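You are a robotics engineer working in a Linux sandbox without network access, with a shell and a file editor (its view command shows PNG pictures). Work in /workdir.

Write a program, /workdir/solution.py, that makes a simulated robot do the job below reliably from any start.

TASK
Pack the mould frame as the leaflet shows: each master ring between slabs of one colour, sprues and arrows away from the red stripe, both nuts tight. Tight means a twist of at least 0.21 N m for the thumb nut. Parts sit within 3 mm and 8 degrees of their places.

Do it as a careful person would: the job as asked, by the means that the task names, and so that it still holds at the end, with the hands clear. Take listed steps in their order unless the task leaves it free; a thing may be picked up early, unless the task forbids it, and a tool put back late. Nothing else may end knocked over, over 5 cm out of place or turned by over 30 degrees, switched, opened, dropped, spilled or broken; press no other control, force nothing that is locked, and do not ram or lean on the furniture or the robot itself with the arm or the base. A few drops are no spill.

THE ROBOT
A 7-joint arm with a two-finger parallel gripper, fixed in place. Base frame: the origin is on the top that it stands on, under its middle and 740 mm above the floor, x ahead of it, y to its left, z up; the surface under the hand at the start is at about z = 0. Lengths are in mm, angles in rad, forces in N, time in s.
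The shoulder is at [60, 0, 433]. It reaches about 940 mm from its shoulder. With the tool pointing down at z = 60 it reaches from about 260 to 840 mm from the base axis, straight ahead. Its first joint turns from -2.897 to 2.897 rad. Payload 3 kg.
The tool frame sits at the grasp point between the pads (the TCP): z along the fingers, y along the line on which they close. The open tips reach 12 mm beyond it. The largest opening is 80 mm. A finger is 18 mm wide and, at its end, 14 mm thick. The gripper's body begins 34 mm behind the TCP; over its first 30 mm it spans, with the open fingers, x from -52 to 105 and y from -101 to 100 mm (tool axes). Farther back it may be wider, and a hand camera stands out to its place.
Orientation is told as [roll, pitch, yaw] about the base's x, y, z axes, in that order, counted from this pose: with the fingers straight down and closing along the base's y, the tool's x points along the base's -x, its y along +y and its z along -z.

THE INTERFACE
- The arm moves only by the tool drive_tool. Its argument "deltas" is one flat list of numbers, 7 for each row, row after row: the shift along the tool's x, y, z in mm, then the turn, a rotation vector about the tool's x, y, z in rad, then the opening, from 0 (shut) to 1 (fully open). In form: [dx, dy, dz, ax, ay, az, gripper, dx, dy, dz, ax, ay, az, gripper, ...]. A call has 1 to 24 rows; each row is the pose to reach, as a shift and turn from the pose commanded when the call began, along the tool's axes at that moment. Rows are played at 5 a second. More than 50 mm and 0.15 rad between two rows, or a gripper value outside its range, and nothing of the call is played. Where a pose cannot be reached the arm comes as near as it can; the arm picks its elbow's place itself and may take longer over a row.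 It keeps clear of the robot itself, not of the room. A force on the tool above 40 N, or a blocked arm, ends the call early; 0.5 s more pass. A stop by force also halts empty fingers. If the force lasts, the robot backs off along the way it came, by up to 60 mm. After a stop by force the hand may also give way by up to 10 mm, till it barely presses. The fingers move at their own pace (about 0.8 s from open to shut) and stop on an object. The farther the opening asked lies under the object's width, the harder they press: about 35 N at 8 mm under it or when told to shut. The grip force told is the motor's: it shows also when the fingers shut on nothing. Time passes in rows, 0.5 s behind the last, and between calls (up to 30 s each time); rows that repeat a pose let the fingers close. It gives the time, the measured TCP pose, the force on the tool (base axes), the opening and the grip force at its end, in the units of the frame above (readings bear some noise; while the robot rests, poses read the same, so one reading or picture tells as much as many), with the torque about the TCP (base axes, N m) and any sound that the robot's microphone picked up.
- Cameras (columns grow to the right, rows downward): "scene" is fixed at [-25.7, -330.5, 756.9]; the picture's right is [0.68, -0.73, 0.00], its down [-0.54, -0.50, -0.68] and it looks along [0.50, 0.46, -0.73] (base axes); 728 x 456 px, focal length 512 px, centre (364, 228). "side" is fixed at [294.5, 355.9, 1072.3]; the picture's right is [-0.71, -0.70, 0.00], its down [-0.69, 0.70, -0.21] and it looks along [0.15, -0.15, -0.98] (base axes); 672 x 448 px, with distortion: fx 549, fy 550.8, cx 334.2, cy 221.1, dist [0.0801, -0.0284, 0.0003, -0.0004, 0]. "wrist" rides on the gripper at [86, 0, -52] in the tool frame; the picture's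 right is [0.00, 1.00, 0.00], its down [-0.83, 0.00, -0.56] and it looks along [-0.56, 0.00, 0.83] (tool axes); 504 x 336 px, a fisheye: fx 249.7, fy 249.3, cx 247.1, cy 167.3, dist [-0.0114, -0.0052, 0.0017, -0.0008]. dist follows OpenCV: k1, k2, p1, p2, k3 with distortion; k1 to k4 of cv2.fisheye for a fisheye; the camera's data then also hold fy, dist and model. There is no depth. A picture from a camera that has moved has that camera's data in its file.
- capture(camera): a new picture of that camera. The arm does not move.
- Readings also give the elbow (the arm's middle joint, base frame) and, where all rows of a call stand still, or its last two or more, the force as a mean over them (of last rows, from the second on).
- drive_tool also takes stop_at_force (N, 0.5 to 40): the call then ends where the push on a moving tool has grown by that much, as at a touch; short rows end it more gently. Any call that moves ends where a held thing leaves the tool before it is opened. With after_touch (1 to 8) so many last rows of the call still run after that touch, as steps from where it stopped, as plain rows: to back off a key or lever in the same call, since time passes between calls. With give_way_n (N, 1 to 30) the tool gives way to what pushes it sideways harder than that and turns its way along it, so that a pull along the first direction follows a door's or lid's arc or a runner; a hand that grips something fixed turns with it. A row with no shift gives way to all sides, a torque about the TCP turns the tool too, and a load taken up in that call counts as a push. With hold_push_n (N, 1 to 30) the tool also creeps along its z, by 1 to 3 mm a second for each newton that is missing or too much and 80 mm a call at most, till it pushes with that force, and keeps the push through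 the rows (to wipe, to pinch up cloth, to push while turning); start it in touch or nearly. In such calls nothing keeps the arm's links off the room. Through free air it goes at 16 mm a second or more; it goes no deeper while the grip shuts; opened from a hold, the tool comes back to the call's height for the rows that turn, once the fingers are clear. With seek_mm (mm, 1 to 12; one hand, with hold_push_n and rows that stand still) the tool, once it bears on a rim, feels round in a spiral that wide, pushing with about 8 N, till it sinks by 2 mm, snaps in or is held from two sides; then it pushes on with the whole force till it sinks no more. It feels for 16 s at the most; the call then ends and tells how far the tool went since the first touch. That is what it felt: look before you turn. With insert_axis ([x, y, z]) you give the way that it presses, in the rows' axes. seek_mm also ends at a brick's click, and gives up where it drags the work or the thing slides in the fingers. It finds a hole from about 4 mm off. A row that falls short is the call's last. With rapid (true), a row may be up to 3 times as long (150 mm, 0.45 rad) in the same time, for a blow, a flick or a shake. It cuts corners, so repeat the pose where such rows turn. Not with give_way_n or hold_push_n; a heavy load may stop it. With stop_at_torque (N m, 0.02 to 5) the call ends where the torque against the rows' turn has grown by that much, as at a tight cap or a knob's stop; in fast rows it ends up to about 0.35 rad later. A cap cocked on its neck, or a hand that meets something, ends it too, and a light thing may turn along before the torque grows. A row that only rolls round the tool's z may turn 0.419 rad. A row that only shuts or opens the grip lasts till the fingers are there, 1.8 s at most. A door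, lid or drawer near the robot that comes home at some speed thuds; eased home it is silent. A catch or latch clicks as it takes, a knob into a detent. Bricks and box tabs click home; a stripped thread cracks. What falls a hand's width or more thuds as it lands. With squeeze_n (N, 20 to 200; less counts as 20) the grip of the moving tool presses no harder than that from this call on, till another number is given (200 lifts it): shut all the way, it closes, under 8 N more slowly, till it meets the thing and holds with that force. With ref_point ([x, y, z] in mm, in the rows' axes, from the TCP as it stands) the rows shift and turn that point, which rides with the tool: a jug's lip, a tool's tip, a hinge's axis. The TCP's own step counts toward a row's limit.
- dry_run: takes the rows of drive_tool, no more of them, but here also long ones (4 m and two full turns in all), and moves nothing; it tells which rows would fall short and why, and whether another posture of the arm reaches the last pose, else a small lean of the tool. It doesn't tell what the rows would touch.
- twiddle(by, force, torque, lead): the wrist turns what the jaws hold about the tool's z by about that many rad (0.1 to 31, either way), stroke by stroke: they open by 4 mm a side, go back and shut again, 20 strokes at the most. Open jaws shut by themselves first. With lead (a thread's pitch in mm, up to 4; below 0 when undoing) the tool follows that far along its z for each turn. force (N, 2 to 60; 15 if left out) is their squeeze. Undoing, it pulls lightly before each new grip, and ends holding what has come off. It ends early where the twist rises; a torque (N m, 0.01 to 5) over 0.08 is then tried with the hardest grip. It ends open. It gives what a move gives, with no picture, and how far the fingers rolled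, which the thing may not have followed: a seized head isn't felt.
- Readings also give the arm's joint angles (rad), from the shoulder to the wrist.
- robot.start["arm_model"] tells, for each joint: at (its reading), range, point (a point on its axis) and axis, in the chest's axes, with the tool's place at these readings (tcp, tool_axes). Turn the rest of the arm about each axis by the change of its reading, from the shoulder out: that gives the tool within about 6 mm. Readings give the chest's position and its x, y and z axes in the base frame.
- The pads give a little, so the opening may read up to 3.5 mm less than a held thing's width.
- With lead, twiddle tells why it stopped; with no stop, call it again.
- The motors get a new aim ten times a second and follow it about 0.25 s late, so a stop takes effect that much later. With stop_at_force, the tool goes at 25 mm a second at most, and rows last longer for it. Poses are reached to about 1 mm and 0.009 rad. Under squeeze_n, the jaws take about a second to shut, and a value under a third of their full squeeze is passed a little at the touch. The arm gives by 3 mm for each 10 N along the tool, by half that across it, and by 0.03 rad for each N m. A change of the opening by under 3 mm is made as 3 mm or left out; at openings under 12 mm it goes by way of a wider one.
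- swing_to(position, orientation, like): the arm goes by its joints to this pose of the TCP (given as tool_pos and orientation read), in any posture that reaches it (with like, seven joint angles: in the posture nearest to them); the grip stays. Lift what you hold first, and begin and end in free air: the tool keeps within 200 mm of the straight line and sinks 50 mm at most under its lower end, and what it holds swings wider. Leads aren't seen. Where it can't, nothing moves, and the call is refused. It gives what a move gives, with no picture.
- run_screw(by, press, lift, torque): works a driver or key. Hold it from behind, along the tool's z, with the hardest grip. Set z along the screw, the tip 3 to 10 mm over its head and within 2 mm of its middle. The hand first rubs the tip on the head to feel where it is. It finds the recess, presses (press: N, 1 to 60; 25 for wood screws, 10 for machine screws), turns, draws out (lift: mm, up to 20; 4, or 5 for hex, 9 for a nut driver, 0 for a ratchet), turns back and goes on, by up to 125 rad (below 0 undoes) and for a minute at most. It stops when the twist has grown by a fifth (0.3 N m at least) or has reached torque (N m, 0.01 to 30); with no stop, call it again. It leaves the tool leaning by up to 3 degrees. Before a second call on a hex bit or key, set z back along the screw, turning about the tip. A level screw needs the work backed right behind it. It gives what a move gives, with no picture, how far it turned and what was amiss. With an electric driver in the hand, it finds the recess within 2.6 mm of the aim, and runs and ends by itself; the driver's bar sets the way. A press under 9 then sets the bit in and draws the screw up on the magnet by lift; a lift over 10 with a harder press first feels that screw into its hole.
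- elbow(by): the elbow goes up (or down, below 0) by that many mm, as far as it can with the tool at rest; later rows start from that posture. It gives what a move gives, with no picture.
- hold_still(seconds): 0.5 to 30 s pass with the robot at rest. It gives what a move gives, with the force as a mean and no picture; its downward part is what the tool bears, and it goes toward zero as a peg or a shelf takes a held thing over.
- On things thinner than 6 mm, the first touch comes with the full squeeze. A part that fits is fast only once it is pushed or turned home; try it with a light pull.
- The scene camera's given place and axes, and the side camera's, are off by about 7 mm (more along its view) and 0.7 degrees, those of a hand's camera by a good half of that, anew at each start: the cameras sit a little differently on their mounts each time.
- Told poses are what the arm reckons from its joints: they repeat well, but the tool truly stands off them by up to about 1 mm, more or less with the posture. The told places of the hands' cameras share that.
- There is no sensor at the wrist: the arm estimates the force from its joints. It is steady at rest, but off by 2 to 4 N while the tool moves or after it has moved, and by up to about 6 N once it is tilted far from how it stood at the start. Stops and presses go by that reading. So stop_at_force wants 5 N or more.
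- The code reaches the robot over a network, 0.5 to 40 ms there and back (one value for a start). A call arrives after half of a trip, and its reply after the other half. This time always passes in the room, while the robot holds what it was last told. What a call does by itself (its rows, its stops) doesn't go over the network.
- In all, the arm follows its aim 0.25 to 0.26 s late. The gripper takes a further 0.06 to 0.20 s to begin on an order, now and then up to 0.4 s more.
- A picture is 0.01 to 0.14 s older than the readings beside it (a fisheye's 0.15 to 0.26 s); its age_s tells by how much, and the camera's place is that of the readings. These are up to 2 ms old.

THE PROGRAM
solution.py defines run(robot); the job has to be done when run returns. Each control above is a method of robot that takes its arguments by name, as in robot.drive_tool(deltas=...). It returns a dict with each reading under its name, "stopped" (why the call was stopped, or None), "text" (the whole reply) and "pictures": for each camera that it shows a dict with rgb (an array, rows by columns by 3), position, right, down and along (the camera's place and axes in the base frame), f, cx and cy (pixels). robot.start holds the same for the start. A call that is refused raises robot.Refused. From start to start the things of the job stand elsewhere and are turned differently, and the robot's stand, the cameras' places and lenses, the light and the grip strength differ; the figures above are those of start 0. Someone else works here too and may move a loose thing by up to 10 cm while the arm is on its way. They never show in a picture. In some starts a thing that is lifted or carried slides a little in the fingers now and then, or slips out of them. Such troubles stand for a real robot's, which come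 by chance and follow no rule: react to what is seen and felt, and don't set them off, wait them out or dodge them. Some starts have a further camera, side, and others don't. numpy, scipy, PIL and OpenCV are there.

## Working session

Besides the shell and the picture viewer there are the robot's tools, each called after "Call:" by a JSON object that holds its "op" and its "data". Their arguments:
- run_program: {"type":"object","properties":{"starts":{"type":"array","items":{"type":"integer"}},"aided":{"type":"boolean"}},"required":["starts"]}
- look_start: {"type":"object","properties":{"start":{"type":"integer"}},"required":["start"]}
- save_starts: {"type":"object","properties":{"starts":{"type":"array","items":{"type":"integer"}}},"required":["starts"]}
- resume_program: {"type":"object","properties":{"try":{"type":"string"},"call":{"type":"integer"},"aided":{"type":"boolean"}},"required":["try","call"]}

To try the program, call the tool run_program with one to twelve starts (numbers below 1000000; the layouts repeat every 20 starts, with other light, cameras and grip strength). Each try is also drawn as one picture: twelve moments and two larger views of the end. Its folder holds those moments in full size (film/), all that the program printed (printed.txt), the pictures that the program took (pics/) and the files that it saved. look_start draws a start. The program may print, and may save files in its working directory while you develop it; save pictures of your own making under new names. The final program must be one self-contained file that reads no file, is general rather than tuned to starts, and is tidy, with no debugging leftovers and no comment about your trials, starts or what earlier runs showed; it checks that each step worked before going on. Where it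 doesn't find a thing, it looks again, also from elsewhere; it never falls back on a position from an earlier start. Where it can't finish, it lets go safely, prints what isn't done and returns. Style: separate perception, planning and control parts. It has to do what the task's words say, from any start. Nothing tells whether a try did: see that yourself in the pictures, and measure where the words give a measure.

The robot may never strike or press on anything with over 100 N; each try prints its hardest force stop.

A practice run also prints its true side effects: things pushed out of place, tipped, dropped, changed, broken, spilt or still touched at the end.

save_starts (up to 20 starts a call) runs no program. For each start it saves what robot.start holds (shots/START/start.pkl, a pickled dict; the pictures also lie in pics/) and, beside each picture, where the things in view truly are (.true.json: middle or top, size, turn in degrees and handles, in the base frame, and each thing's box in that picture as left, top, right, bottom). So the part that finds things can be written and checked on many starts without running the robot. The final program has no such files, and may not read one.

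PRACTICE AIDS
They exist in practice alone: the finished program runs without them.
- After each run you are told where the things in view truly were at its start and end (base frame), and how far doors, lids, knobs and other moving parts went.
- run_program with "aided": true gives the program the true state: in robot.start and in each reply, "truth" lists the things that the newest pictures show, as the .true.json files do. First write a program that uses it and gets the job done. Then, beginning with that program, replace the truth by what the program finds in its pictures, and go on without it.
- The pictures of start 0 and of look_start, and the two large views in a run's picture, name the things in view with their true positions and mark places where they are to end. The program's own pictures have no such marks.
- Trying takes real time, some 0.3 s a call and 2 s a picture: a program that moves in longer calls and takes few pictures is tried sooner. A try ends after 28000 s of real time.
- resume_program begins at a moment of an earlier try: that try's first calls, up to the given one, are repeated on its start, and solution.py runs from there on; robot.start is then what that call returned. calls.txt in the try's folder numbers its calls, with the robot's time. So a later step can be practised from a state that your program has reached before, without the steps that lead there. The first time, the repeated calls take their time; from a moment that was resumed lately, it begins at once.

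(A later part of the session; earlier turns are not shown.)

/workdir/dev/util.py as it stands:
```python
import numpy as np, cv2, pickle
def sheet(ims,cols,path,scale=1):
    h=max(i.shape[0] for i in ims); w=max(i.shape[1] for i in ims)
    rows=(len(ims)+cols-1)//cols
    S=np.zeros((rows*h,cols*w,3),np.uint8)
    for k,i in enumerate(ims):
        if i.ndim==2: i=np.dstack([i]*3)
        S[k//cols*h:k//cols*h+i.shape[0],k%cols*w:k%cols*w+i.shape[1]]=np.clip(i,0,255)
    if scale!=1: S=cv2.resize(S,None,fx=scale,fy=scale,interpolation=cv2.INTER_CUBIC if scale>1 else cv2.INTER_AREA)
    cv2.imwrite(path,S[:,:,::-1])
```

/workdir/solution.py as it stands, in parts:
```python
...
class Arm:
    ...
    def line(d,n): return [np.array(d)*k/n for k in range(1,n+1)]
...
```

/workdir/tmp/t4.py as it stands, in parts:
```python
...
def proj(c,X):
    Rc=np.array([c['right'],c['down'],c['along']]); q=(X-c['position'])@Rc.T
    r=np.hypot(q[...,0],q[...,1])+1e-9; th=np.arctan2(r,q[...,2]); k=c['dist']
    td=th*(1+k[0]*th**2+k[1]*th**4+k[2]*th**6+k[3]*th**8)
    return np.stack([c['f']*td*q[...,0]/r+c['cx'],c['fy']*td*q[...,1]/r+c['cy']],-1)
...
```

```bash
cd /workdir; mkdir -p src; cat > src/00_head.py <<'E'
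"""Packs the mould frame: pins, frame, beds, rings, frame, covers, press plate, nuts.

Lengths are in mm and angles in rad. A pose is a 4 x 4 matrix in the robot's base frame.
A part's own frame lies under its middle, z up; its y is the way of its sprue or arrow.
"""
import itertools

import cv2
import numpy as np
from scipy.spatial.transform import Rotation


# ======================================================================================
# Geometry
# ======================================================================================

def pose(x=0.0, y=0.0, z=0.0, yaw=0.0):
    c, s = np.cos(yaw), np.sin(yaw)
    return np.array([[c, -s, 0, x], [s, c, 0, y], [0, 0, 1, z], [0, 0, 0, 1]], float)


def rigid(axes, origin):
    frame = np.eye(4)
    frame[:3, :3], frame[:3, 3] = axes, origin
    return frame


def motion(step):
    """The pose of six numbers: a shift and a rotation vector."""
    return rigid(Rotation.from_rotvec(step[3:]).as_matrix(), step[:3])


def step_of(frame):
    return np.r_[frame[:3, 3], Rotation.from_matrix(frame[:3, :3]).as_rotvec()]


def turn(x=0.0, y=0.0, z=0.0):
    return motion([0, 0, 0, x, y, z])


def inverse(frame):
    return rigid(frame[:3, :3].T, -frame[:3, :3].T @ frame[:3, 3])


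def carry(frame, points):
    return np.asarray(points, float) @ frame[:3, :3].T + frame[:3, 3]


def raised(frame, by):
    return pose(z=by) @ frame


def at_height(frame, z):
    return raised(frame, z - frame[2, 3])


def yaw_of(frame):
    return np.arctan2(-frame[0, 1], frame[1, 1])


def tilt_of(frame):
    return np.arccos(np.clip(frame[2, 2], -1, 1))


def apart(a, b):
    return np.linalg.norm(a[:2, 3] - b[:2, 3])


def wrap(angle, period=2 * np.pi):
    return (angle + period / 2) % period - period / 2


def unit(vectors):
    return vectors / (np.linalg.norm(vectors, axis=-1, keepdims=True) + 1e-12)


def box_distance(points, low, high):
    """Signed distance of points from an axis-parallel box."""
    out = np.maximum(np.subtract(low, points), np.subtract(points, high))
    return np.linalg.norm(np.maximum(out, 0), axis=-1) + np.minimum(out.max(axis=-1), 0)


E
cat > src/10_models.py <<'E'
# ======================================================================================
# Shapes of the parts and of the hand
# ======================================================================================
# An edge is a row of six numbers: a point on it and its direction.

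def polyline(corners, z, pitch, closed=True):
    corners = [np.array([x, y, z], float) for x, y in corners]
    rows = []
    for a, b in zip(corners, corners[1:] + corners[:closed]):
        count = max(1, int((np.linalg.norm(b - a) - 2) / pitch))
        rows += [np.r_[a + (b - a) * (k + 1) / (count + 1), unit(b - a)] for k in range(count)]
    return np.array(rows)


class Rect:
    def __init__(self, width, depth, x=0.0, y=0.0):
        self.half, self.middle = np.array([width, depth]) / 2, np.array([x, y])

    def distance(self, points):
        return box_distance(points[..., :2], self.middle - self.half, self.middle + self.half)

    def rim(self, z, pitch):
        signs = np.array([[-1, -1], [1, -1], [1, 1], [-1, 1]])
        return polyline(self.middle + signs * self.half, z, pitch)


class Disc:
    def __init__(self, radius, x=0.0, y=0.0):
        self.radius, self.middle = radius, np.array([x, y])

    def distance(self, points):
        return np.linalg.norm(points[..., :2] - self.middle, axis=-1) - self.radius

    def rim(self, z, pitch):
        count = int(2 * np.pi * self.radius / min(pitch, 2.0))
        a = np.arange(count) * 2 * np.pi / count
        out = np.c_[np.cos(a), np.sin(a)]
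        return np.c_[self.middle + self.radius * out, 0 * a + z, -out[:, 1], out[:, 0], 0 * a]


class Prism:
    """An upright body with holes through it."""

    def __init__(self, outline, foot, top, colour, holes=()):
        self.outline, self.foot, self.top, self.colour, self.holes = outline, foot, top, colour, holes

    def plan_distance(self, points):
        distance = self.outline.distance(points)
        for hole in self.holes:
            distance = np.maximum(distance, -hole.distance(points))
        return distance

    def contains(self, points):
        inside = (points[..., 2] > self.foot) & (points[..., 2] < self.top)
        inside[inside] = self.plan_distance(points[inside]) < -0.02
        return inside

    def rims(self, pitch):
        tops = [shape.rim(self.top, pitch) for shape in (self.outline, *self.holes)]
        return np.vstack(tops + [self.outline.rim(self.foot, pitch)[::2]])

    def contours(self, eye):
        if isinstance(self.outline, Rect):
            return np.zeros((0, 6))
        (x, y), radius = self.outline.middle, self.outline.radius
        return Rod((x, y, self.foot), (x, y, self.top), radius, radius, self.colour).contours(eye)


class Rod:
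    """A cylinder or cone from point a to point b. `ends` says which end faces show a rim."""

    def __init__(self, a, b, radius_a, radius_b, colour, ends=()):
        self.a, self.b = np.array(a, float), np.array(b, float)
        self.radii, self.colour, self.ends = (radius_a, radius_b), colour, ends
        self.length, self.axis = np.linalg.norm(self.b - self.a), unit(self.b - self.a)

    def distance(self, points):
        along = (points - self.a) @ self.axis
        across = np.linalg.norm(points - self.a - along[..., None] * self.axis, axis=-1)
        across -= np.interp(along, (0, self.length), self.radii)
        return np.maximum(across, np.abs(along - self.length / 2) - self.length / 2)

    def plan_distance(self, points):
        return self.distance(points * [1, 1, 0] + [0, 0, (self.a[2] + self.b[2]) / 2])

    def contains(self, points):
        return self.distance(points) < -0.1

    def rims(self, pitch):
        axes = Rotation.align_vectors([self.axis], [[0, 0, 1]])[0].as_matrix()
        rims = [Disc(self.radii[end]).rim(end * self.length, pitch) for end in self.ends]
        return np.vstack([np.c_[self.a + r[:, :3] @ axes.T, r[:, 3:] @ axes.T] for r in rims] + [np.zeros((0, 6))])

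    def contours(self, eye):
        share = np.linspace(0, 1, max(3, int(self.length / 1.5) + 1))[1:-1, None]
        side = unit(np.cross(self.axis, eye - self.a))
        rows = []
        for sign in (-1, 1):
            a, b = self.a + sign * self.radii[0] * side, self.b + sign * self.radii[1] * side
            rows.append(np.c_[a + share * (b - a), np.tile(unit(b - a), (len(share), 1))])
        return np.vstack(rows)


class Model:
    """The shape and colours of a kind of part.

    `level` is the height of its main top face, and `period` the turn after which it looks
    the same (0 for a round part). `marks` are further edges, `paint` coloured patches.
    """

    def __init__(self, name, bodies, level, period, pitch, marks=(), paint=()):
        self.name, self.bodies, self.level, self.period, self.paint = name, bodies, level, period, paint
        self.rims = np.vstack([body.rims(pitch) for body in bodies] + list(marks))
        self.points = self.edges(np.array([300.0, 0, 300]))[:, :3]
        self.low, self.high = self.points.min(axis=0), self.points.max(axis=0)
        self.radius = np.linalg.norm(self.points[:, :2], axis=1).max()

    def edges(self, eye):
        return np.vstack([self.rims] + [body.contours(eye) for body in self.bodies])

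    def plan_distance(self, points):
        return np.min([body.plan_distance(points) for body in self.bodies], axis=0)

    def hides(self, points, eye):
        """Which points (own frame) the part hides from the eye."""
        reach = np.r_[0.6, 1.2, 2:12:1.5, 12:100:3]
        rays = points[:, None] + reach[:, None] * unit(eye - points)[:, None]
        near = np.all((rays > self.low - 5) & (rays < self.high + 5), axis=-1)
        near[near] = np.any([body.contains(rays[near]) for body in self.bodies], axis=0)
        return near.any(axis=1)


COLOURS = ("pink", "orange", "blue")          # as the leaflet has them, along the base plate's x
WINDOWS = (-58.0, 0.0, 58.0)
STUDS = ((-96.0, 0.0), (96.0, 0.0))
BUSHES = ((-96.0, -29.0), (96.0, 29.0))
BASE_TOP, LAYER, PLATE_THICK, STUD_TOP = 14.0, 12.0, 6.0, 60.0
CAVITY_Y = -8.0


def slab_models(colour):
    body = [Prism(Rect(44.8, 60.9), 0, LAYER, colour)]
    groove = Disc(12.2, 0, CAVITY_Y).rim(LAYER, 2)
    cavity = [groove[(np.abs(groove[:, 0]) > 3) | (groove[:, 1] < CAVITY_Y)], Disc(7.25, 0, CAVITY_Y).rim(LAYER, 2)]
    cavity += [polyline([(2.4 * side, 4), (5.4 * side, 30)], LAYER, 2, closed=False) for side in (-1, 1)]
    half = [(2.85, -19.5), (2.85, 5.8), (11.1, 5.8)]
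    arrow = polyline(half + [(0, 23.6)] + [(-x, y) for x, y in half[::-1]], LAYER, 1.5)
    return (Model(f"{colour} bed", body, LAYER, 2 * np.pi, 3, cavity),
            Model(f"{colour} cover", body, LAYER, 2 * np.pi, 3, [arrow]))


HOLES = [Disc(4.3, x, y) for x, y in STUDS + BUSHES]
STRIPE = Rect(200, 9, 0, -49.5)
BASE = Model("base plate",
             [Prism(Rect(240, 108), 0, BASE_TOP, "grey")]
             + [Rod((x, y, 42), (x, y, STUD_TOP), 3.8, 3.8, "grey", ends=[1]) for x, y in STUDS],
             BASE_TOP, 2 * np.pi, 5,
             [polyline([(-100, -54), (-100, -45), (100, -45), (100, -54)], BASE_TOP, 3, closed=False)]
             + [Disc(radius, x, y).rim(BASE_TOP, 1.5) for x, y in BUSHES for radius in (3.55, 7.65)],
             paint=[(STRIPE, "red")])
HOLDER = Model("pin holder", [Prism(Rect(100, 40), 0, 12, "grey")], 12, np.pi, 3)
PIN = Model("guide pin", [Rod((0, 0, 3), (0, 0, 35), 3.8, 3.8, "brass"),
                          Rod((0, 0, 35), (0, 0, 38), 3.8, 2.8, "brass", ends=[1]),
                          Rod((0, 0, 0), (0, 0, 3), 2.8, 3.8, "brass", ends=[0])], 38, 0, 1.5)
FRAME = Model("window frame",
              [Prism(Rect(222, 86), 0, LAYER, "grey", HOLES + [Rect(46.2, 62.2, x) for x in WINDOWS])],
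              LAYER, np.pi, 5)
PLATE = Model("press plate", [Prism(Rect(222, 86), 0, PLATE_THICK, "grey", HOLES),
                              Prism(Rect(58.2, 12.3), PLATE_THICK, 28, "grey")], PLATE_THICK, np.pi, 4)
RING = Model("master ring", [Prism(Disc(11.1), 0, 9, "grey", [Disc(9.6)]),
                             Rod((0, 11, 4.5), (0, 27, 4.5), 1.8, 1.8, "brass"),
                             Rod((0, 27, 4.5), (0, 36.5, 4.5), 1.8, 4.4, "brass", ends=[1])], 9, 2 * np.pi, 2)
NUT = Model("thumb nut", [Prism(Disc(14.7), 6, 16, "brass", [Disc(4.3)]), Prism(Disc(8), 0, 6, "brass")], 16, 0, 2)
BEDS, COVERS = zip(*[slab_models(colour) for colour in COLOURS])


def finger_boxes(opening):
    """The fingers as boxes (low corner, high corner) in the tool frame."""
    gap = opening / 2
    right = [((-9, gap, -12), (9, gap + 14, 12)), ((-11, gap + 2, -40), (11, gap + 28, -9))]
    return right + [((low[0], -high[1], low[2]), (high[0], -low[1], high[2])) for low, high in right]


HAND_BOXES = [((-52, -101, -200), (36, 101, -34)), ((36, -25, -200), (108, 25, -36))]


E
cat > src/20_perception.py <<'E'
# ======================================================================================
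# Perception
# ======================================================================================

# Tints as (log R/G, log B/G) counted from the bench's wood.
TINTS = {"wood": (0, 0), "grey": (-0.16, 0.24), "pink": (0.32, 0.47), "orange": (0.2, -0.11),
         "blue": (-0.54, 0.51), "brass": (0.08, -0.4), "red": (0.65, 0.2)}


class Mount:
    """Where the hand camera sits on the tool, and how far off the told place it truly is."""

    def __init__(self):
        self.pairs = []
        self.correction = np.eye(4)
        self.on_tool, self.bias = np.eye(4), np.zeros(3)

    def note(self, tool, camera):
        """Takes a told tool pose and camera pose; they differ by the mount and a steady bias."""
        self.pairs.append((tool, camera))
        rows = [np.c_[t[:3, :3], np.eye(3)] for t, _ in self.pairs] + [np.c_[np.zeros((3, 3)), np.diag([0.1, 0.1, 9])]]
        gaps = [c[:3, 3] - t[:3, 3] for t, c in self.pairs] + [np.zeros(3)]
        found = np.linalg.lstsq(np.vstack(rows), np.hstack(gaps), rcond=None)[0]
        axes = Rotation.from_matrix([t[:3, :3].T @ c[:3, :3] for t, c in self.pairs]).mean()
        self.on_tool, self.bias = rigid(axes.as_matrix(), found[:3]), found[3:]


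class View:
    """One picture with its camera. A hand camera's view has a mount and the grip's opening."""

    def __init__(self, picture, mount=None, opening=80.0):
        self.lens, self.mount, self.opening = picture, mount, opening
        axes = Rotation.from_matrix(np.array([picture[k] for k in ("right", "down", "along")]).T)
        self.told = rigid(axes.as_matrix(), picture["position"])
        self.image = cv2.GaussianBlur(np.asarray(picture["rgb"], np.float32), (0, 0), 0.7)
        self._colours = self._slopes = None

    @property
    def tool(self):
        return pose(*-self.mount.bias) @ self.told @ inverse(self.mount.on_tool)

    @property
    def camera(self):
        return pose(*-self.mount.bias) @ self.told @ self.mount.correction if self.mount else self.told

    def pixels(self, local):
        """Pixels of points given in the camera's frame."""
        lens = self.lens
        x, y, z = local[..., 0], local[..., 1], np.maximum(local[..., 2], 1e-3)
        k = lens.get("dist", np.zeros(5))
        if lens.get("model") == "fisheye":
            r = np.hypot(x, y) + 1e-9
            a = np.arctan2(r, z)
            scale = a * np.polyval([*k[3::-1], 1], a * a) / r
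            x, y = x * scale, y * scale
        else:
            x, y = np.clip(x / z, -9, 9), np.clip(y / z, -9, 9)
            rr = np.minimum(x * x + y * y, 1.5)
            scale = np.polyval([k[4], k[1], k[0], 1], rr)
            x, y = (x * scale + 2 * k[2] * x * y + k[3] * (rr + 2 * x * x),
                    y * scale + 2 * k[3] * x * y + k[2] * (rr + 2 * y * y))
        return np.stack([lens["f"] * x + lens["cx"], lens.get("fy", lens["f"]) * y + lens["cy"]], axis=-1)

    def project(self, points):
        return self.pixels(carry(inverse(self.camera), points))

    def shows(self, points):
        """Which points lie in the picture and not behind the hand."""
        u, v = np.moveaxis(self.project(points), -1, 0)
        rows, columns = self.image.shape[:2]
        seen = (u > 3) & (u < columns - 4) & (v > 3) & (v < rows - 4)
        if self.mount:
            seen &= np.hypot(u - self.lens["cx"], v - self.lens["cy"]) < 1.07 * self.lens["f"]
            to_tool = inverse(self.tool)
            eye = (to_tool @ self.camera)[:3, 3]
            rays = carry(to_tool, points) - eye + 1e-9
            for low, high in finger_boxes(self.opening - 1) + [((-30, -101, -90), (24, 101, -35))]:
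                a, b = (low - eye) / rays, (high - eye) / rays
                enter, leave = np.minimum(a, b).max(axis=-1), np.maximum(a, b).min(axis=-1)
                seen &= ~((enter < leave) & (enter < 1) & (leave > 0))
        return seen

    @property
    def colours(self):
        """For each colour's name, how surely each pixel has it."""
        if self._colours is None:
            level = np.log(self.image + 4)
            tint = np.dstack([level[..., 0] - level[..., 1], level[..., 2] - level[..., 1]])
            wood, sample = np.array([0.18, -0.27]), tint[::4, ::4].reshape(-1, 2)
            for width in (0.16, 0.1, 0.07, 0.05):
                near = sample[np.linalg.norm(sample - wood, axis=1) < width]
                wood = np.median(near, axis=0) if len(near) > 200 else wood
            misfit = np.array([np.linalg.norm(tint - wood - t, axis=-1) for t in TINTS.values()], np.float32)
            weight = np.exp((misfit.min(axis=0) - misfit) / 0.04)
            self._colours = dict(zip(TINTS, weight / weight.sum(axis=0)))
        return self._colours

    @property
    def slopes(self):
        """The colour gradient's products xx, xy and yy."""
        if self._slopes is None:
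            gx, gy = (cv2.Sobel(self.image, cv2.CV_32F, *way, scale=1 / 8) for way in ((1, 0), (0, 1)))
            products = np.dstack([(gx * gx).sum(axis=2), (gx * gy).sum(axis=2), (gy * gy).sum(axis=2)])
            self._slopes = cv2.GaussianBlur(products, (0, 0), 0.8)
        return self._slopes


def sample(image, pixels, how=cv2.INTER_LINEAR):
    """The image at a two-dimensional array of pixels."""
    pixels = pixels.astype(np.float32)
    return cv2.remap(image, pixels[..., 0], pixels[..., 1], how)


class Thing:
    """A part at a pose. `support` is the share of its edges that the last picture confirmed."""

    def __init__(self, model, place, support=0.0):
        self.model, self.pose, self.support = model, place, support

    @property
    def points(self):
        return carry(self.pose, self.model.points)

    def plan_distance(self, points):
        return self.model.plan_distance(carry(inverse(self.pose), points))


def visible_edges(view, thing, others=()):
    """The thing's edges (own frame) that the view shows, with their pixels and normals there."""
    eye = view.camera[:3, 3]
    edges = thing.model.edges(carry(inverse(thing.pose), eye))
    edges = edges[view.shows(carry(thing.pose, edges[:, :3]))]
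    for other in (thing, *others):
        if apart(other.pose, thing.pose) < other.model.radius + thing.model.radius + 60:
            back = inverse(other.pose)
            edges = edges[~other.model.hides(carry(back @ thing.pose, edges[:, :3]), carry(back, eye))]
    pixels = view.project(carry(thing.pose, edges[:, :3]))
    along = unit(view.project(carry(thing.pose, edges[:, :3] + 0.2 * edges[:, 3:])) - pixels)
    return edges[:, :3], pixels, along[:, ::-1] * [1, -1]


class Matches:
    """The picture's edges, to a fraction of a pixel, that lie within `reach` of a thing's."""

    def __init__(self, view, thing, reach, others=()):
        points, pixels, normals = visible_edges(view, thing, others)
        self.view, self.expected = view, len(points)
        offsets, strength = self.search(view, pixels, normals, reach) if len(points) else np.zeros((2, 0))
        found = strength > 3.5
        self.points, self.normals = points[found], normals[found]
        self.pixels = (pixels + offsets[:, None] * normals)[found]
        self.weights = np.minimum(strength[found] / 14, 1)

    @staticmethod
    def search(view, pixels, normals, reach):
        steps = np.arange(-reach - 1, reach + 1.01, 0.5)
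        lines = pixels[:, None] + steps[:, None] * normals[:, None]
        along = (normals[:, ::-1] * [1, -1])[:, None]
        profile = np.mean([sample(view.image, lines + k * along, cv2.INTER_CUBIC) for k in (-1.2, 0, 1.2)], axis=0)
        slope = np.linalg.norm(profile[:, 2:] - profile[:, :-2], axis=2)
        peaks = (slope[:, 1:-1] > slope[:, :-2]) & (slope[:, 1:-1] >= slope[:, 2:])
        merit = slope[:, 1:-1] * peaks * np.exp(-(steps[2:-2] / reach) ** 2)
        row, best = np.arange(len(pixels)), merit.argmax(axis=1) + 1
        a, b, c = (slope[row, best + k] for k in (-1, 0, 1))
        offsets = steps[best + 1] + np.clip(0.25 * (a - c) / np.minimum(a - 2 * b + c, -1e-6), -0.5, 0.5)
        return offsets, b * peaks.any(axis=1)

    def errors(self, in_camera):
        """Pixel errors if the thing has this pose in the camera's frame."""
        return ((self.view.pixels(carry(in_camera, self.points)) - self.pixels) * self.normals).sum(axis=1)

    def support(self, place):
        close = np.abs(self.errors(inverse(self.view.camera) @ place)) < 0.8
        return np.sqrt(self.weights[close]).sum() / max(self.expected, 20)


def solve(errors, weights, start, spread, scale):
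    """Robust least squares. `spread` is each unknown's likely size; 0 holds it fixed."""
    x, free = start.copy(), np.flatnonzero(spread)
    spread = np.asarray(spread, float)[free]
    for _ in range(3):
        now = errors(x)
        slopes = np.array([(errors(x + 1e-4 * np.eye(len(x))[k]) - now) * 1e4 for k in free]).T
        change = np.zeros(len(free))
        for _ in range(4):
            trust = weights / (1 + ((now + slopes @ change) / scale) ** 2) / 0.6 ** 2
            change = -np.linalg.solve(slopes.T @ (trust[:, None] * slopes) + np.diag(spread ** -2),
                                      slopes.T @ (trust * now) + x[free] / spread ** 2)
        x[free] += change
    return x


LYING = (20, 20, 0, 0, 0, 0.5)


def refine(view, thing, spread=LYING, others=(), reaches=(3, 2, 1.5), pivot=None):
    """Fits a thing to the picture's edges. `spread` is told along the axes of the pose `pivot`."""
    pivot = thing.pose if pivot is None else pivot
    before, after = inverse(view.camera) @ pivot, inverse(pivot) @ thing.pose
    step, place = np.zeros(6), thing.pose
    for reach in reaches:
        matches = Matches(view, Thing(thing.model, place), reach, others)
        if len(matches.points) < 8:
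            return Thing(thing.model, thing.pose)
        step = solve(lambda s: matches.errors(before @ motion(s) @ after), matches.weights, step, spread, reach / 4)
        place = pivot @ motion(step) @ after
    return Thing(thing.model, place, matches.support(place))


def best_of(view, thing, places, others=()):
    """Of poses near the thing's, the one whose edges lie best on the picture's."""
    points, _, normals = visible_edges(view, thing, others)
    if len(points) < 8:
        return thing
    every = len(points) // 130 + 1
    points, (nx, ny) = points[::every], normals[::every].T
    frames = inverse(view.camera) @ np.array(places)
    local = np.einsum("kij,nj->kni", frames[:, :3, :3], points) + frames[:, None, :3, 3]
    xx, xy, yy = np.moveaxis(sample(view.slopes, view.pixels(local)), -1, 0)
    across = np.maximum(nx * nx * xx + 2 * nx * ny * xy + ny * ny * yy, 0)
    slope = np.maximum(np.sqrt(across) - np.sqrt(np.maximum(xx + yy - across, 0)), 0)
    return Thing(thing.model, places[int((slope / (slope + 8)).sum(axis=1).argmax())])


def locate(view, thing, within=4.0, turned=0.06, others=(), spread=LYING):
    """Finds a thing that lies near a guessed pose."""
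    grain = max(1.6 * np.linalg.norm(view.camera[:3, 3] - thing.pose[:3, 3]) / view.lens["f"], within / 8)
    shifts = np.linspace(-within, within, 2 * int(np.ceil(within / grain)) + 1)
    count = int(np.ceil(turned * thing.model.radius / grain / 1.5)) if thing.model.period else 0
    yaws = np.linspace(-turned, turned, 2 * count + 1) if count else [0]
    places = [thing.pose @ pose(x, y, 0, yaw) for x, y, yaw in itertools.product(shifts, shifts, yaws)]
    return refine(view, best_of(view, thing, places, others), spread, others)


def grid(radius, cell, z=0.0):
    steps = np.arange(-int(radius / cell), int(radius / cell) + 1) * cell
    x, y = np.meshgrid(steps, steps)
    return np.dstack([x, y, np.full(x.shape, z)])


def colour_plan(model, points):
    """For each colour, which points (own frame) have it when the part is seen from above."""
    plan = {}
    for body in model.bodies:
        plan[body.colour] = plan.get(body.colour, False) | (body.plan_distance(points) < 0)
    for shape, colour in model.paint:
        plan[colour] = shape.distance(points) < 0
    return plan


def guesses(view, model, middle, radius, count, foot=0.0):
    """Poses round `middle` at which the picture has the part's colours, the best first."""
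    cell = float(np.clip(model.radius / 30, 1.2, 3))
    ground = grid(radius + model.radius, cell, foot + model.level) + [*middle[:2], 0]
    pixels, seen = view.project(ground), view.shows(ground)
    patch = grid(model.radius + 10, cell)
    maps = {colour: sample(view.colours[colour], pixels) * seen for colour in colour_plan(model, patch)}
    period = np.pi if model in BEDS + COVERS else model.period
    yaws = np.arange(0, period, 4 * cell / model.radius) if period else [0.0]
    merit, turns = np.full(seen.shape, -1, np.float32), np.zeros(seen.shape)
    for yaw in yaws:
        points = carry(pose(yaw=-yaw), patch)
        gap = model.plan_distance(points)
        around = (gap > 3) & (gap < 10)
        scores = [cv2.filter2D(maps[colour], -1, (area / area.sum() - around / around.sum()).astype(np.float32),
                               borderType=cv2.BORDER_CONSTANT) for colour, area in colour_plan(model, points).items()]
        score = (np.mean(scores, axis=0) + np.min(scores, axis=0)) / 2
        turns[score > merit] = yaw
        merit = np.maximum(merit, score)
    found = []
    while len(found) < count and merit.max() > 0.2:
        best = np.unravel_index(merit.argmax(), merit.shape)
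        found.append(pose(*ground[best][:2], foot, turns[best]))
        merit[np.linalg.norm(ground - ground[best], axis=-1) < 1.7 * model.high[:2].min()] = -1
    return found


def colour_match(view, thing):
    """How well the thing's top has its colours and differs from what is round it (0 to 1)."""
    model = thing.model
    points = grid(model.radius + 10, max(0.7, model.radius / 40), model.level)
    world = carry(thing.pose, points)
    pixels, seen, gap = view.project(world), view.shows(world), model.plan_distance(points)
    around = seen & (gap > 4) & (gap < 10)
    shares = []
    for colour, area in colour_plan(model, points).items():
        if (area & seen).sum() < 0.4 * area.sum() or not around.any():
            return 0.0
        sure = sample(view.colours[colour], pixels)
        shares.append(sure[area & seen].mean() - sure[around].mean())
    return float(np.mean(shares))


def detect(view, model, middle, radius, count=1, foot=0.0):
    """The parts of one kind that a view shows round `middle`, the surest first."""
    rivals = [model]
    if model in BEDS + COVERS:
        rivals = [m for m in BEDS + COVERS if m.bodies is model.bodies]
    found = []
    for guess in guesses(view, model, middle, radius, count * len(rivals) + 2, foot):
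        flips = (0, np.pi) if len(rivals) > 1 else (0,)
        fits = [locate(view, Thing(m, guess @ pose(yaw=flip)), 6, 5 / m.radius) for m in rivals for flip in flips]
        best = max(fits, key=lambda thing: thing.support)
        best.colour = colour_match(view, best)
        if best.model is model and all(apart(best.pose, other.pose) > 10 for other in found):
            found.append(best)
    return sorted(found, key=lambda thing: -thing.support)


def calibrate(mount, views, things):
    """Corrects the hand camera's mount and the things' poses so that all views agree."""
    spread = [4, 4, 4, 0.01, 0.01, 0.01] + [20, 20, 0.3, 0, 0, 0.3] * len(things)
    spread += [0.2, 0.2, 0.2, 0, 0, 0] * len(views)
    start, steps = [thing.pose for thing in things], np.zeros(len(spread))
    told = [view.camera @ inverse(mount.correction) for view in views]
    for within in (6, 2):
        sights = []
        for (v, view), (t, thing) in itertools.product(enumerate(views), enumerate(things)):
            seen = locate(view, thing, within, 0.015, spread=(5, 5, 3, 0.01, 0.01, 0.02))
            if seen.support > 0.4:
                sights.append((v, t, Matches(view, seen, 1.5)))
        if not sights:
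            return np.inf

        def errors(x):
            frames = [motion(step) for step in x.reshape(-1, 6)]
            eyes = [inverse(jitter @ camera @ frames[0]) for jitter, camera in zip(frames[1 + len(things):], told)]
            return np.hstack([matches.errors(eyes[v] @ start[t] @ frames[1 + t]) for v, t, matches in sights])

        for scale in (3, 0.4):
            steps = solve(errors, np.hstack([matches.weights for _, _, matches in sights]), steps, spread, scale)
        mount.correction = motion(steps[:6])
        for t, thing in enumerate(things):
            thing.pose = start[t] @ motion(steps[6 + 6 * t:12 + 6 * t])
    return float(np.median(np.abs(errors(steps))))


E
cat >> dev/util.py <<'E'
import glob,types,sys
def load():
    m=types.ModuleType('sol'); sys.modules['sol']=m
    src=''.join(open(f).read() for f in sorted(glob.glob('/workdir/src/*.py')))
    open('/workdir/tmp/sol_cat.py','w').write(src)
    exec(compile(src,'/workdir/tmp/sol_cat.py','exec'),m.__dict__); return m
def overlay(s,view,things,sc=2,crop=None,gamma=.75,others=True):
    im=cv2.resize((255*(np.asarray(view.lens['rgb'])/255.)**gamma).astype(np.uint8),None,fx=sc,fy=sc,interpolation=cv2.INTER_CUBIC)
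    for k,t in enumerate(things):
        _,px,_=s.visible_edges(view,t,[o for o in things if o is not t] if others else ())
        for p in px: cv2.circle(im,tuple(((p+.5)*sc*16-8).astype(int)),12,[(0,255,0),(255,0,0),(0,255,255),(255,255,0)][k%4],-1,cv2.LINE_AA,4)
    if crop is not None:
        x,y,w,h=[int(v*sc) for v in crop]; x=min(max(x-w//2,0),im.shape[1]-w);y=min(max(y-h//2,0),im.shape[0]-h); im=im[y:y+h,x:x+w]
    return im
np.set_printoptions(suppress=True,precision=2,linewidth=170)
E
cat > tmp/t5.py <<'E'
import sys,time; sys.path.insert(0,'dev');sys.path.insert(0,'tmp')
from util import *
s=load()
for st in range(20):
    d=pickle.load(open(f'shots/{st}/start.pkl','rb'))
    m=s.Mount();out=[]
    for k,c in d['pictures'].items():
        v=s.View(c,m if k=='wrist' else None)
        if k=='wrist': m.note(s.rigid(s.Rotation.from_euler('xyz',d['orientation']).as_matrix()@np.diag([-1,1,-1]),d['tool_pos']),v.told)
        t=time.time();f=s.detect(v,s.BASE,[60,0],750)
        out.append(k+' '+' '.join('(%.0f %.0f %.0f|%.2f %.2f)'%(*x.pose[:2,3],np.degrees(s.yaw_of(x.pose)),x.support,x.colour) for x in f[:2]))
    print(st,*out,'%.1f'%(time.time()-t))
E
python3 tmp/t5.py
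```

```text
0 scene (501 153 -135|0.85 0.89) (430 92 -141|0.26 0.33) wrist (496 155 -135|0.78 0.88) (432 91 -135|0.35 0.43) side (495 150 -135|0.95 0.82) (433 88 -135|0.47 0.39) 3.7
1 scene (502 158 -135|0.87 0.89) (429 86 -135|0.44 0.40) wrist (501 158 -135|0.77 0.86) (434 92 -135|0.42 0.44) side (495 157 -135|0.99 0.81) (562 225 -135|0.35 0.41) 3.9
2 scene (525 127 -135|0.68 0.73) (454 57 -136|0.36 0.25) wrist (532 113 -135|0.84 0.83) (461 42 -135|0.39 0.37) side (531 118 -135|0.85 0.88) (597 185 -135|0.43 0.45) 3.4
3 scene (454 -254 -180|0.88 0.82) (359 -254 -180|0.45 0.38) wrist (451 -248 180|0.80 0.87) (548 -249 -178|0.32 0.34) side (445 -240 -180|0.93 0.49) 4.3
4 scene (535 129 -135|0.86 0.85) (469 63 -135|0.38 0.41) wrist (529 113 -135|0.78 0.82) (589 175 -133|0.33 0.43) side (539 112 -135|0.96 0.79) (474 47 -135|0.42 0.39) 3.8
5 scene (469 -252 -180|0.87 0.89) (560 -252 180|0.41 0.48) wrist (460 -246 180|0.82 0.88) (365 -245 179|0.40 0.43) side (462 -252 -180|0.93 0.76) (563 -252 179|0.43 0.36) 4.3
6 scene (495 161 -135|0.84 0.83) (422 89 -136|0.51 0.30) wrist (493 146 -135|0.69 0.86) (551 204 -135|0.37 0.51) side (495 153 -135|0.83 0.89) (552 209 -136|0.36 0.51) 5.5
7 scene (461 -248 -180|0.91 0.67) (375 -235 179|0.57 0.35) wrist (463 -244 180|0.78 0.89) (554 -244 180|0.36 0.47) side (455 -244 180|0.76 0.86) (538 -245 179|0.30 0.44) 4.8
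8 scene (240 463 -90|0.91 0.86) (239 364 -91|0.45 0.40) wrist (246 457 -89|0.83 0.60) (524 -453 129|0.60 0.06) side (249 460 -90|0.92 0.79) (249 547 -90|0.40 0.42) 4.8
9 scene (488 159 -135|0.89 0.88) (548 216 -136|0.45 0.46) wrist (499 150 -135|0.72 0.80) (433 84 -135|0.33 0.43) side (497 153 -135|0.92 0.81) (557 213 -135|0.42 0.44) 4.1
10 scene (534 121 -135|0.89 0.83) (598 184 -136|0.42 0.42) wrist (539 108 -135|0.88 0.76) (477 46 -136|0.50 0.34) side (539 129 -135|0.77 0.84) (593 185 -133|0.41 0.50) 4.4
11 scene (527 113 -135|0.79 0.88) (454 42 -136|0.33 0.40) wrist (536 120 -135|0.85 0.79) (592 175 -136|0.35 0.47) side (545 120 -135|0.90 0.83) (472 48 -136|0.38 0.38) 4.3
12 scene (535 130 -135|0.80 0.77) (593 187 -136|0.40 0.45) wrist (533 124 -135|0.89 0.84) (595 186 -135|0.41 0.48) side  5.5
13 scene (522 128 -135|0.81 0.91) (587 192 -135|0.41 0.48) wrist (533 119 -135|0.71 0.84) (605 189 -137|0.39 0.44) side (537 106 -135|0.91 0.80) (599 168 -135|0.42 0.43) 3.6
14 scene (532 141 -134|0.84 0.89) (596 206 -135|0.40 0.50) wrist (531 114 -135|0.73 0.87) (465 48 -135|0.35 0.42) side (529 122 -135|0.93 0.85) (461 53 -134|0.37 0.37) 4.9
15 scene (507 148 -135|0.87 0.87) (561 202 -136|0.42 0.53) wrist (493 152 -135|0.69 0.83) (429 88 -135|0.31 0.48) side (493 146 -135|0.95 0.81) (558 212 -135|0.44 0.41) 5.0
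16 scene (456 -247 -180|0.88 0.89) (365 -247 180|0.43 0.46) wrist (454 -250 180|0.82 0.85) (548 -247 -178|0.39 0.00) side (454 -243 180|0.95 0.79) (366 -243 -179|0.38 0.40) 4.2
17 scene (549 126 -135|0.74 0.86) (608 185 -135|0.46 0.49) wrist (535 113 -135|0.82 0.78) (599 176 -136|0.39 0.43) side (542 131 -135|0.81 0.89) (602 190 -136|0.39 0.50) 3.3
18 scene (506 175 -134|0.76 0.86) (572 246 -130|0.27 0.38) wrist (502 150 -135|0.78 0.78) (437 86 -136|0.43 0.31) side (503 157 -135|0.97 0.82) (435 89 -135|0.42 0.34) 3.1
19 scene (494 149 -135|0.91 0.87) (429 82 -134|0.38 0.41) wrist (502 154 -135|0.67 0.83) (570 220 -136|0.31 0.43) side (498 159 -135|0.93 0.79) (562 222 -136|0.42 0.42) 3.0
```

```bash
cd /workdir; cat > tmp/t6.py <<'E'
import sys,time; sys.path.insert(0,'dev');sys.path.insert(0,'tmp')
from util import *
s=load()
S=[d['pictures']['wrist'] for n,d in pickle.load(open('runs/002_start0/shots.pkl','rb'))]
m=s.Mount();m.on_tool=s.rigid(np.array([[0,1,0],[-.8271,0,-.5621],[-.5621,0,.8271]]).T,[86.4,0,-52.5]);m.bias=np.array([.67,1.45,0])
V=[s.View(c,m) for c in S];V[25].opening=0;V[26].opening=40
base=s.detect(V[0],s.BASE,[500,150],100)[0]
t=time.time();print(s.calibrate(m,V[:9],[base]),s.step_of(m.correction)*[1,1,1,1e3,1e3,1e3],base.pose[:3,3],time.time()-t)
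ims=[]
def show(i,T,w=90,at=None):
    u=V[i].project(s.carry(T[0].pose,at if at is not None else (T[0].model.low+T[0].model.high)/2)); ims.append(overlay(s,V[i],T,360/w,(*u,w,w)))
def P(f): return ' '.join('(%.1f %.1f %.1f|%.2f %.2f)'%(*x.pose[:2,3],np.degrees(s.yaw_of(x.pose)),x.support,getattr(x,'colour',0)) for x in f)
for i,mod,n in[(24,s.FRAME,2),(24,s.RING,3),(24,s.NUT,2),(0,s.PLATE,1),(0,s.HOLDER,1),(15,s.HOLDER,1),(19,s.RING,3),(21,s.RING,3),(0,s.NUT,2)]+[(k,x,1) for x in s.BEDS+s.COVERS for k in(3,17)]:
    t=time.time();f=s.detect(V[i],mod,V[i].tool[:2,3],350,n);print(i,mod.name,P(f),'%.1f'%(time.time()-t))
for i,k in((2,0),(8,1),(7,1),(3,0)): show(i,[s.refine(V[i],base,(2,2,2,.01,.01,.01))],at=(*s.STUDS[k],45))
for i in(15,16):
    p=s.locate(V[i],s.Thing(s.PIN,s.pose(700,237,4)),3);print(P([p]));show(i,[p],60)
for i,x in((20,(423,243,2.356)),(22,(423,243,2.356)),(22,(376,175,1.83))):
    p=s.locate(V[i],s.Thing(s.RING,s.pose(x[0],x[1],0,x[2])),3);print(P([p]));show(i,[p],120)
for i,x in((11,(409,-151)),(12,(409,-151)),(12,(482,-88))):
    p=s.locate(V[i],s.Thing(s.NUT,s.pose(*x)),3);print(P([p]));show(i,[p])
for i,c in((25,(250,265)),(26,(190,270)),(12,(130,270))):
    im=cv2.resize(S[i]['rgb'],None,fx=3,fy=3)
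    for lo,hi in s.finger_boxes(V[i].opening):
        X=np.array(list(s.itertools.product(*zip(lo,hi))));u=V[i].project(s.carry(V[i].tool,X))*3+1
        for a in range(8):
            for b in(1,2,4):
                if not a&b: cv2.line(im,tuple(u[a].astype(int)),tuple(u[a+b].astype(int)),(0,255,0))
    ims.append(im[c[1]*3-180:c[1]*3+180,c[0]*3-180:c[0]*3+180])
sheet(ims,5,'tmp/a.png')
E
python3 tmp/t6.py
```

```text
0.22672943030526974 [-0.48  0.33  0.85 -4.02 -0.04 -1.51] [497.37 152.94   0.  ] 0.94985032081604
24 window frame (235.2 15.8 44.5|0.98 0.99) (332.8 -84.5 51.3|0.96 0.99) (152.8 -64.9 44.3|0.49 0.32) (328.7 14.9 134.2|0.37 0.59) 0.6
24 master ring (452.9 310.4 103.1|0.80 0.22) (423.9 241.5 132.9|0.77 0.35) (377.1 173.3 106.2|0.70 0.52) (110.6 -93.3 2.4|0.48 0.14) (136.0 -31.1 126.0|0.41 0.31) 2.1
24 thumb nut (409.2 -150.1 -16.1|0.91 0.97) 0.3
0 press plate (591.0 69.6 46.9|0.90 0.99) (763.6 -259.9 5.8|0.33 0.02) (596.3 170.2 135.2|0.27 0.50) 0.4
0 pin holder (723.4 258.5 42.6|0.88 0.75) (395.5 -17.1 141.2|0.48 0.64) (572.9 220.7 134.9|0.43 0.63) 0.5
15 pin holder (722.0 257.4 42.4|0.75 0.85) (570.1 177.7 44.5|0.45 0.59) (657.5 -85.5 94.2|0.32 0.39) 0.6
19 master ring (452.8 313.2 103.6|0.91 0.75) (422.7 243.2 135.9|0.81 0.54) (376.5 174.9 96.5|0.77 0.67) (768.5 282.2 -100.0|0.56 0.39) (754.4 295.3 -116.8|0.43 0.17) 2.1
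21 master ring (375.8 175.2 107.1|0.79 0.79) (422.3 242.9 135.3|0.74 0.80) (452.6 312.1 103.0|0.71 0.41) 2.1
0 thumb nut (410.0 -146.4 -5.6|0.84 0.71) (481.9 -84.8 1.8|0.83 0.75) (416.2 -125.9 -1.6|0.51 0.55) (828.0 -44.8 18.0|0.34 0.18) 0.4
3 pink bed (507.9 388.1 -97.9|0.88 0.77) 1.1
17 pink bed (702.0 304.0 43.2|0.29 0.33) 1.6
3 orange bed  1.0
17 orange bed  1.3
3 blue bed  0.9
17 blue bed  0.9
3 pink cover (681.1 323.7 -137.1|0.94 0.77) (651.1 291.7 47.8|0.43 0.12) (507.7 355.7 -82.5|0.39 0.35) 1.1
17 pink cover (682.1 325.3 -136.9|0.94 0.91) (657.2 351.8 -137.1|0.23 0.29) 1.5
3 orange cover (749.0 402.7 -161.3|0.89 0.62) (629.5 373.9 -40.7|0.42 0.79) (718.6 386.3 -137.8|0.38 0.39) (639.2 409.0 166.8|0.38 0.15) 1.4
17 orange cover (750.0 404.5 -162.2|0.84 0.66) (630.6 379.6 -48.1|0.27 0.72) 1.5
3 blue cover (622.5 257.6 -132.8|0.91 0.78) (535.8 502.0 20.5|0.59 0.78) 1.3
17 blue cover (623.6 258.8 -132.6|0.89 0.84) 1.2
(699.8 237.9 -13.7|0.55 0.00)
(698.0 238.5 -3.9|0.44 0.00)
(422.3 243.1 135.6|0.86 0.00)
(422.6 243.5 135.1|0.83 0.00)
(376.1 175.3 107.7|0.74 0.00)
(409.3 -150.5 10.5|0.61 0.00)
(408.7 -150.0 -6.2|0.64 0.00)
(480.9 -87.2 -16.1|0.55 0.00)
```

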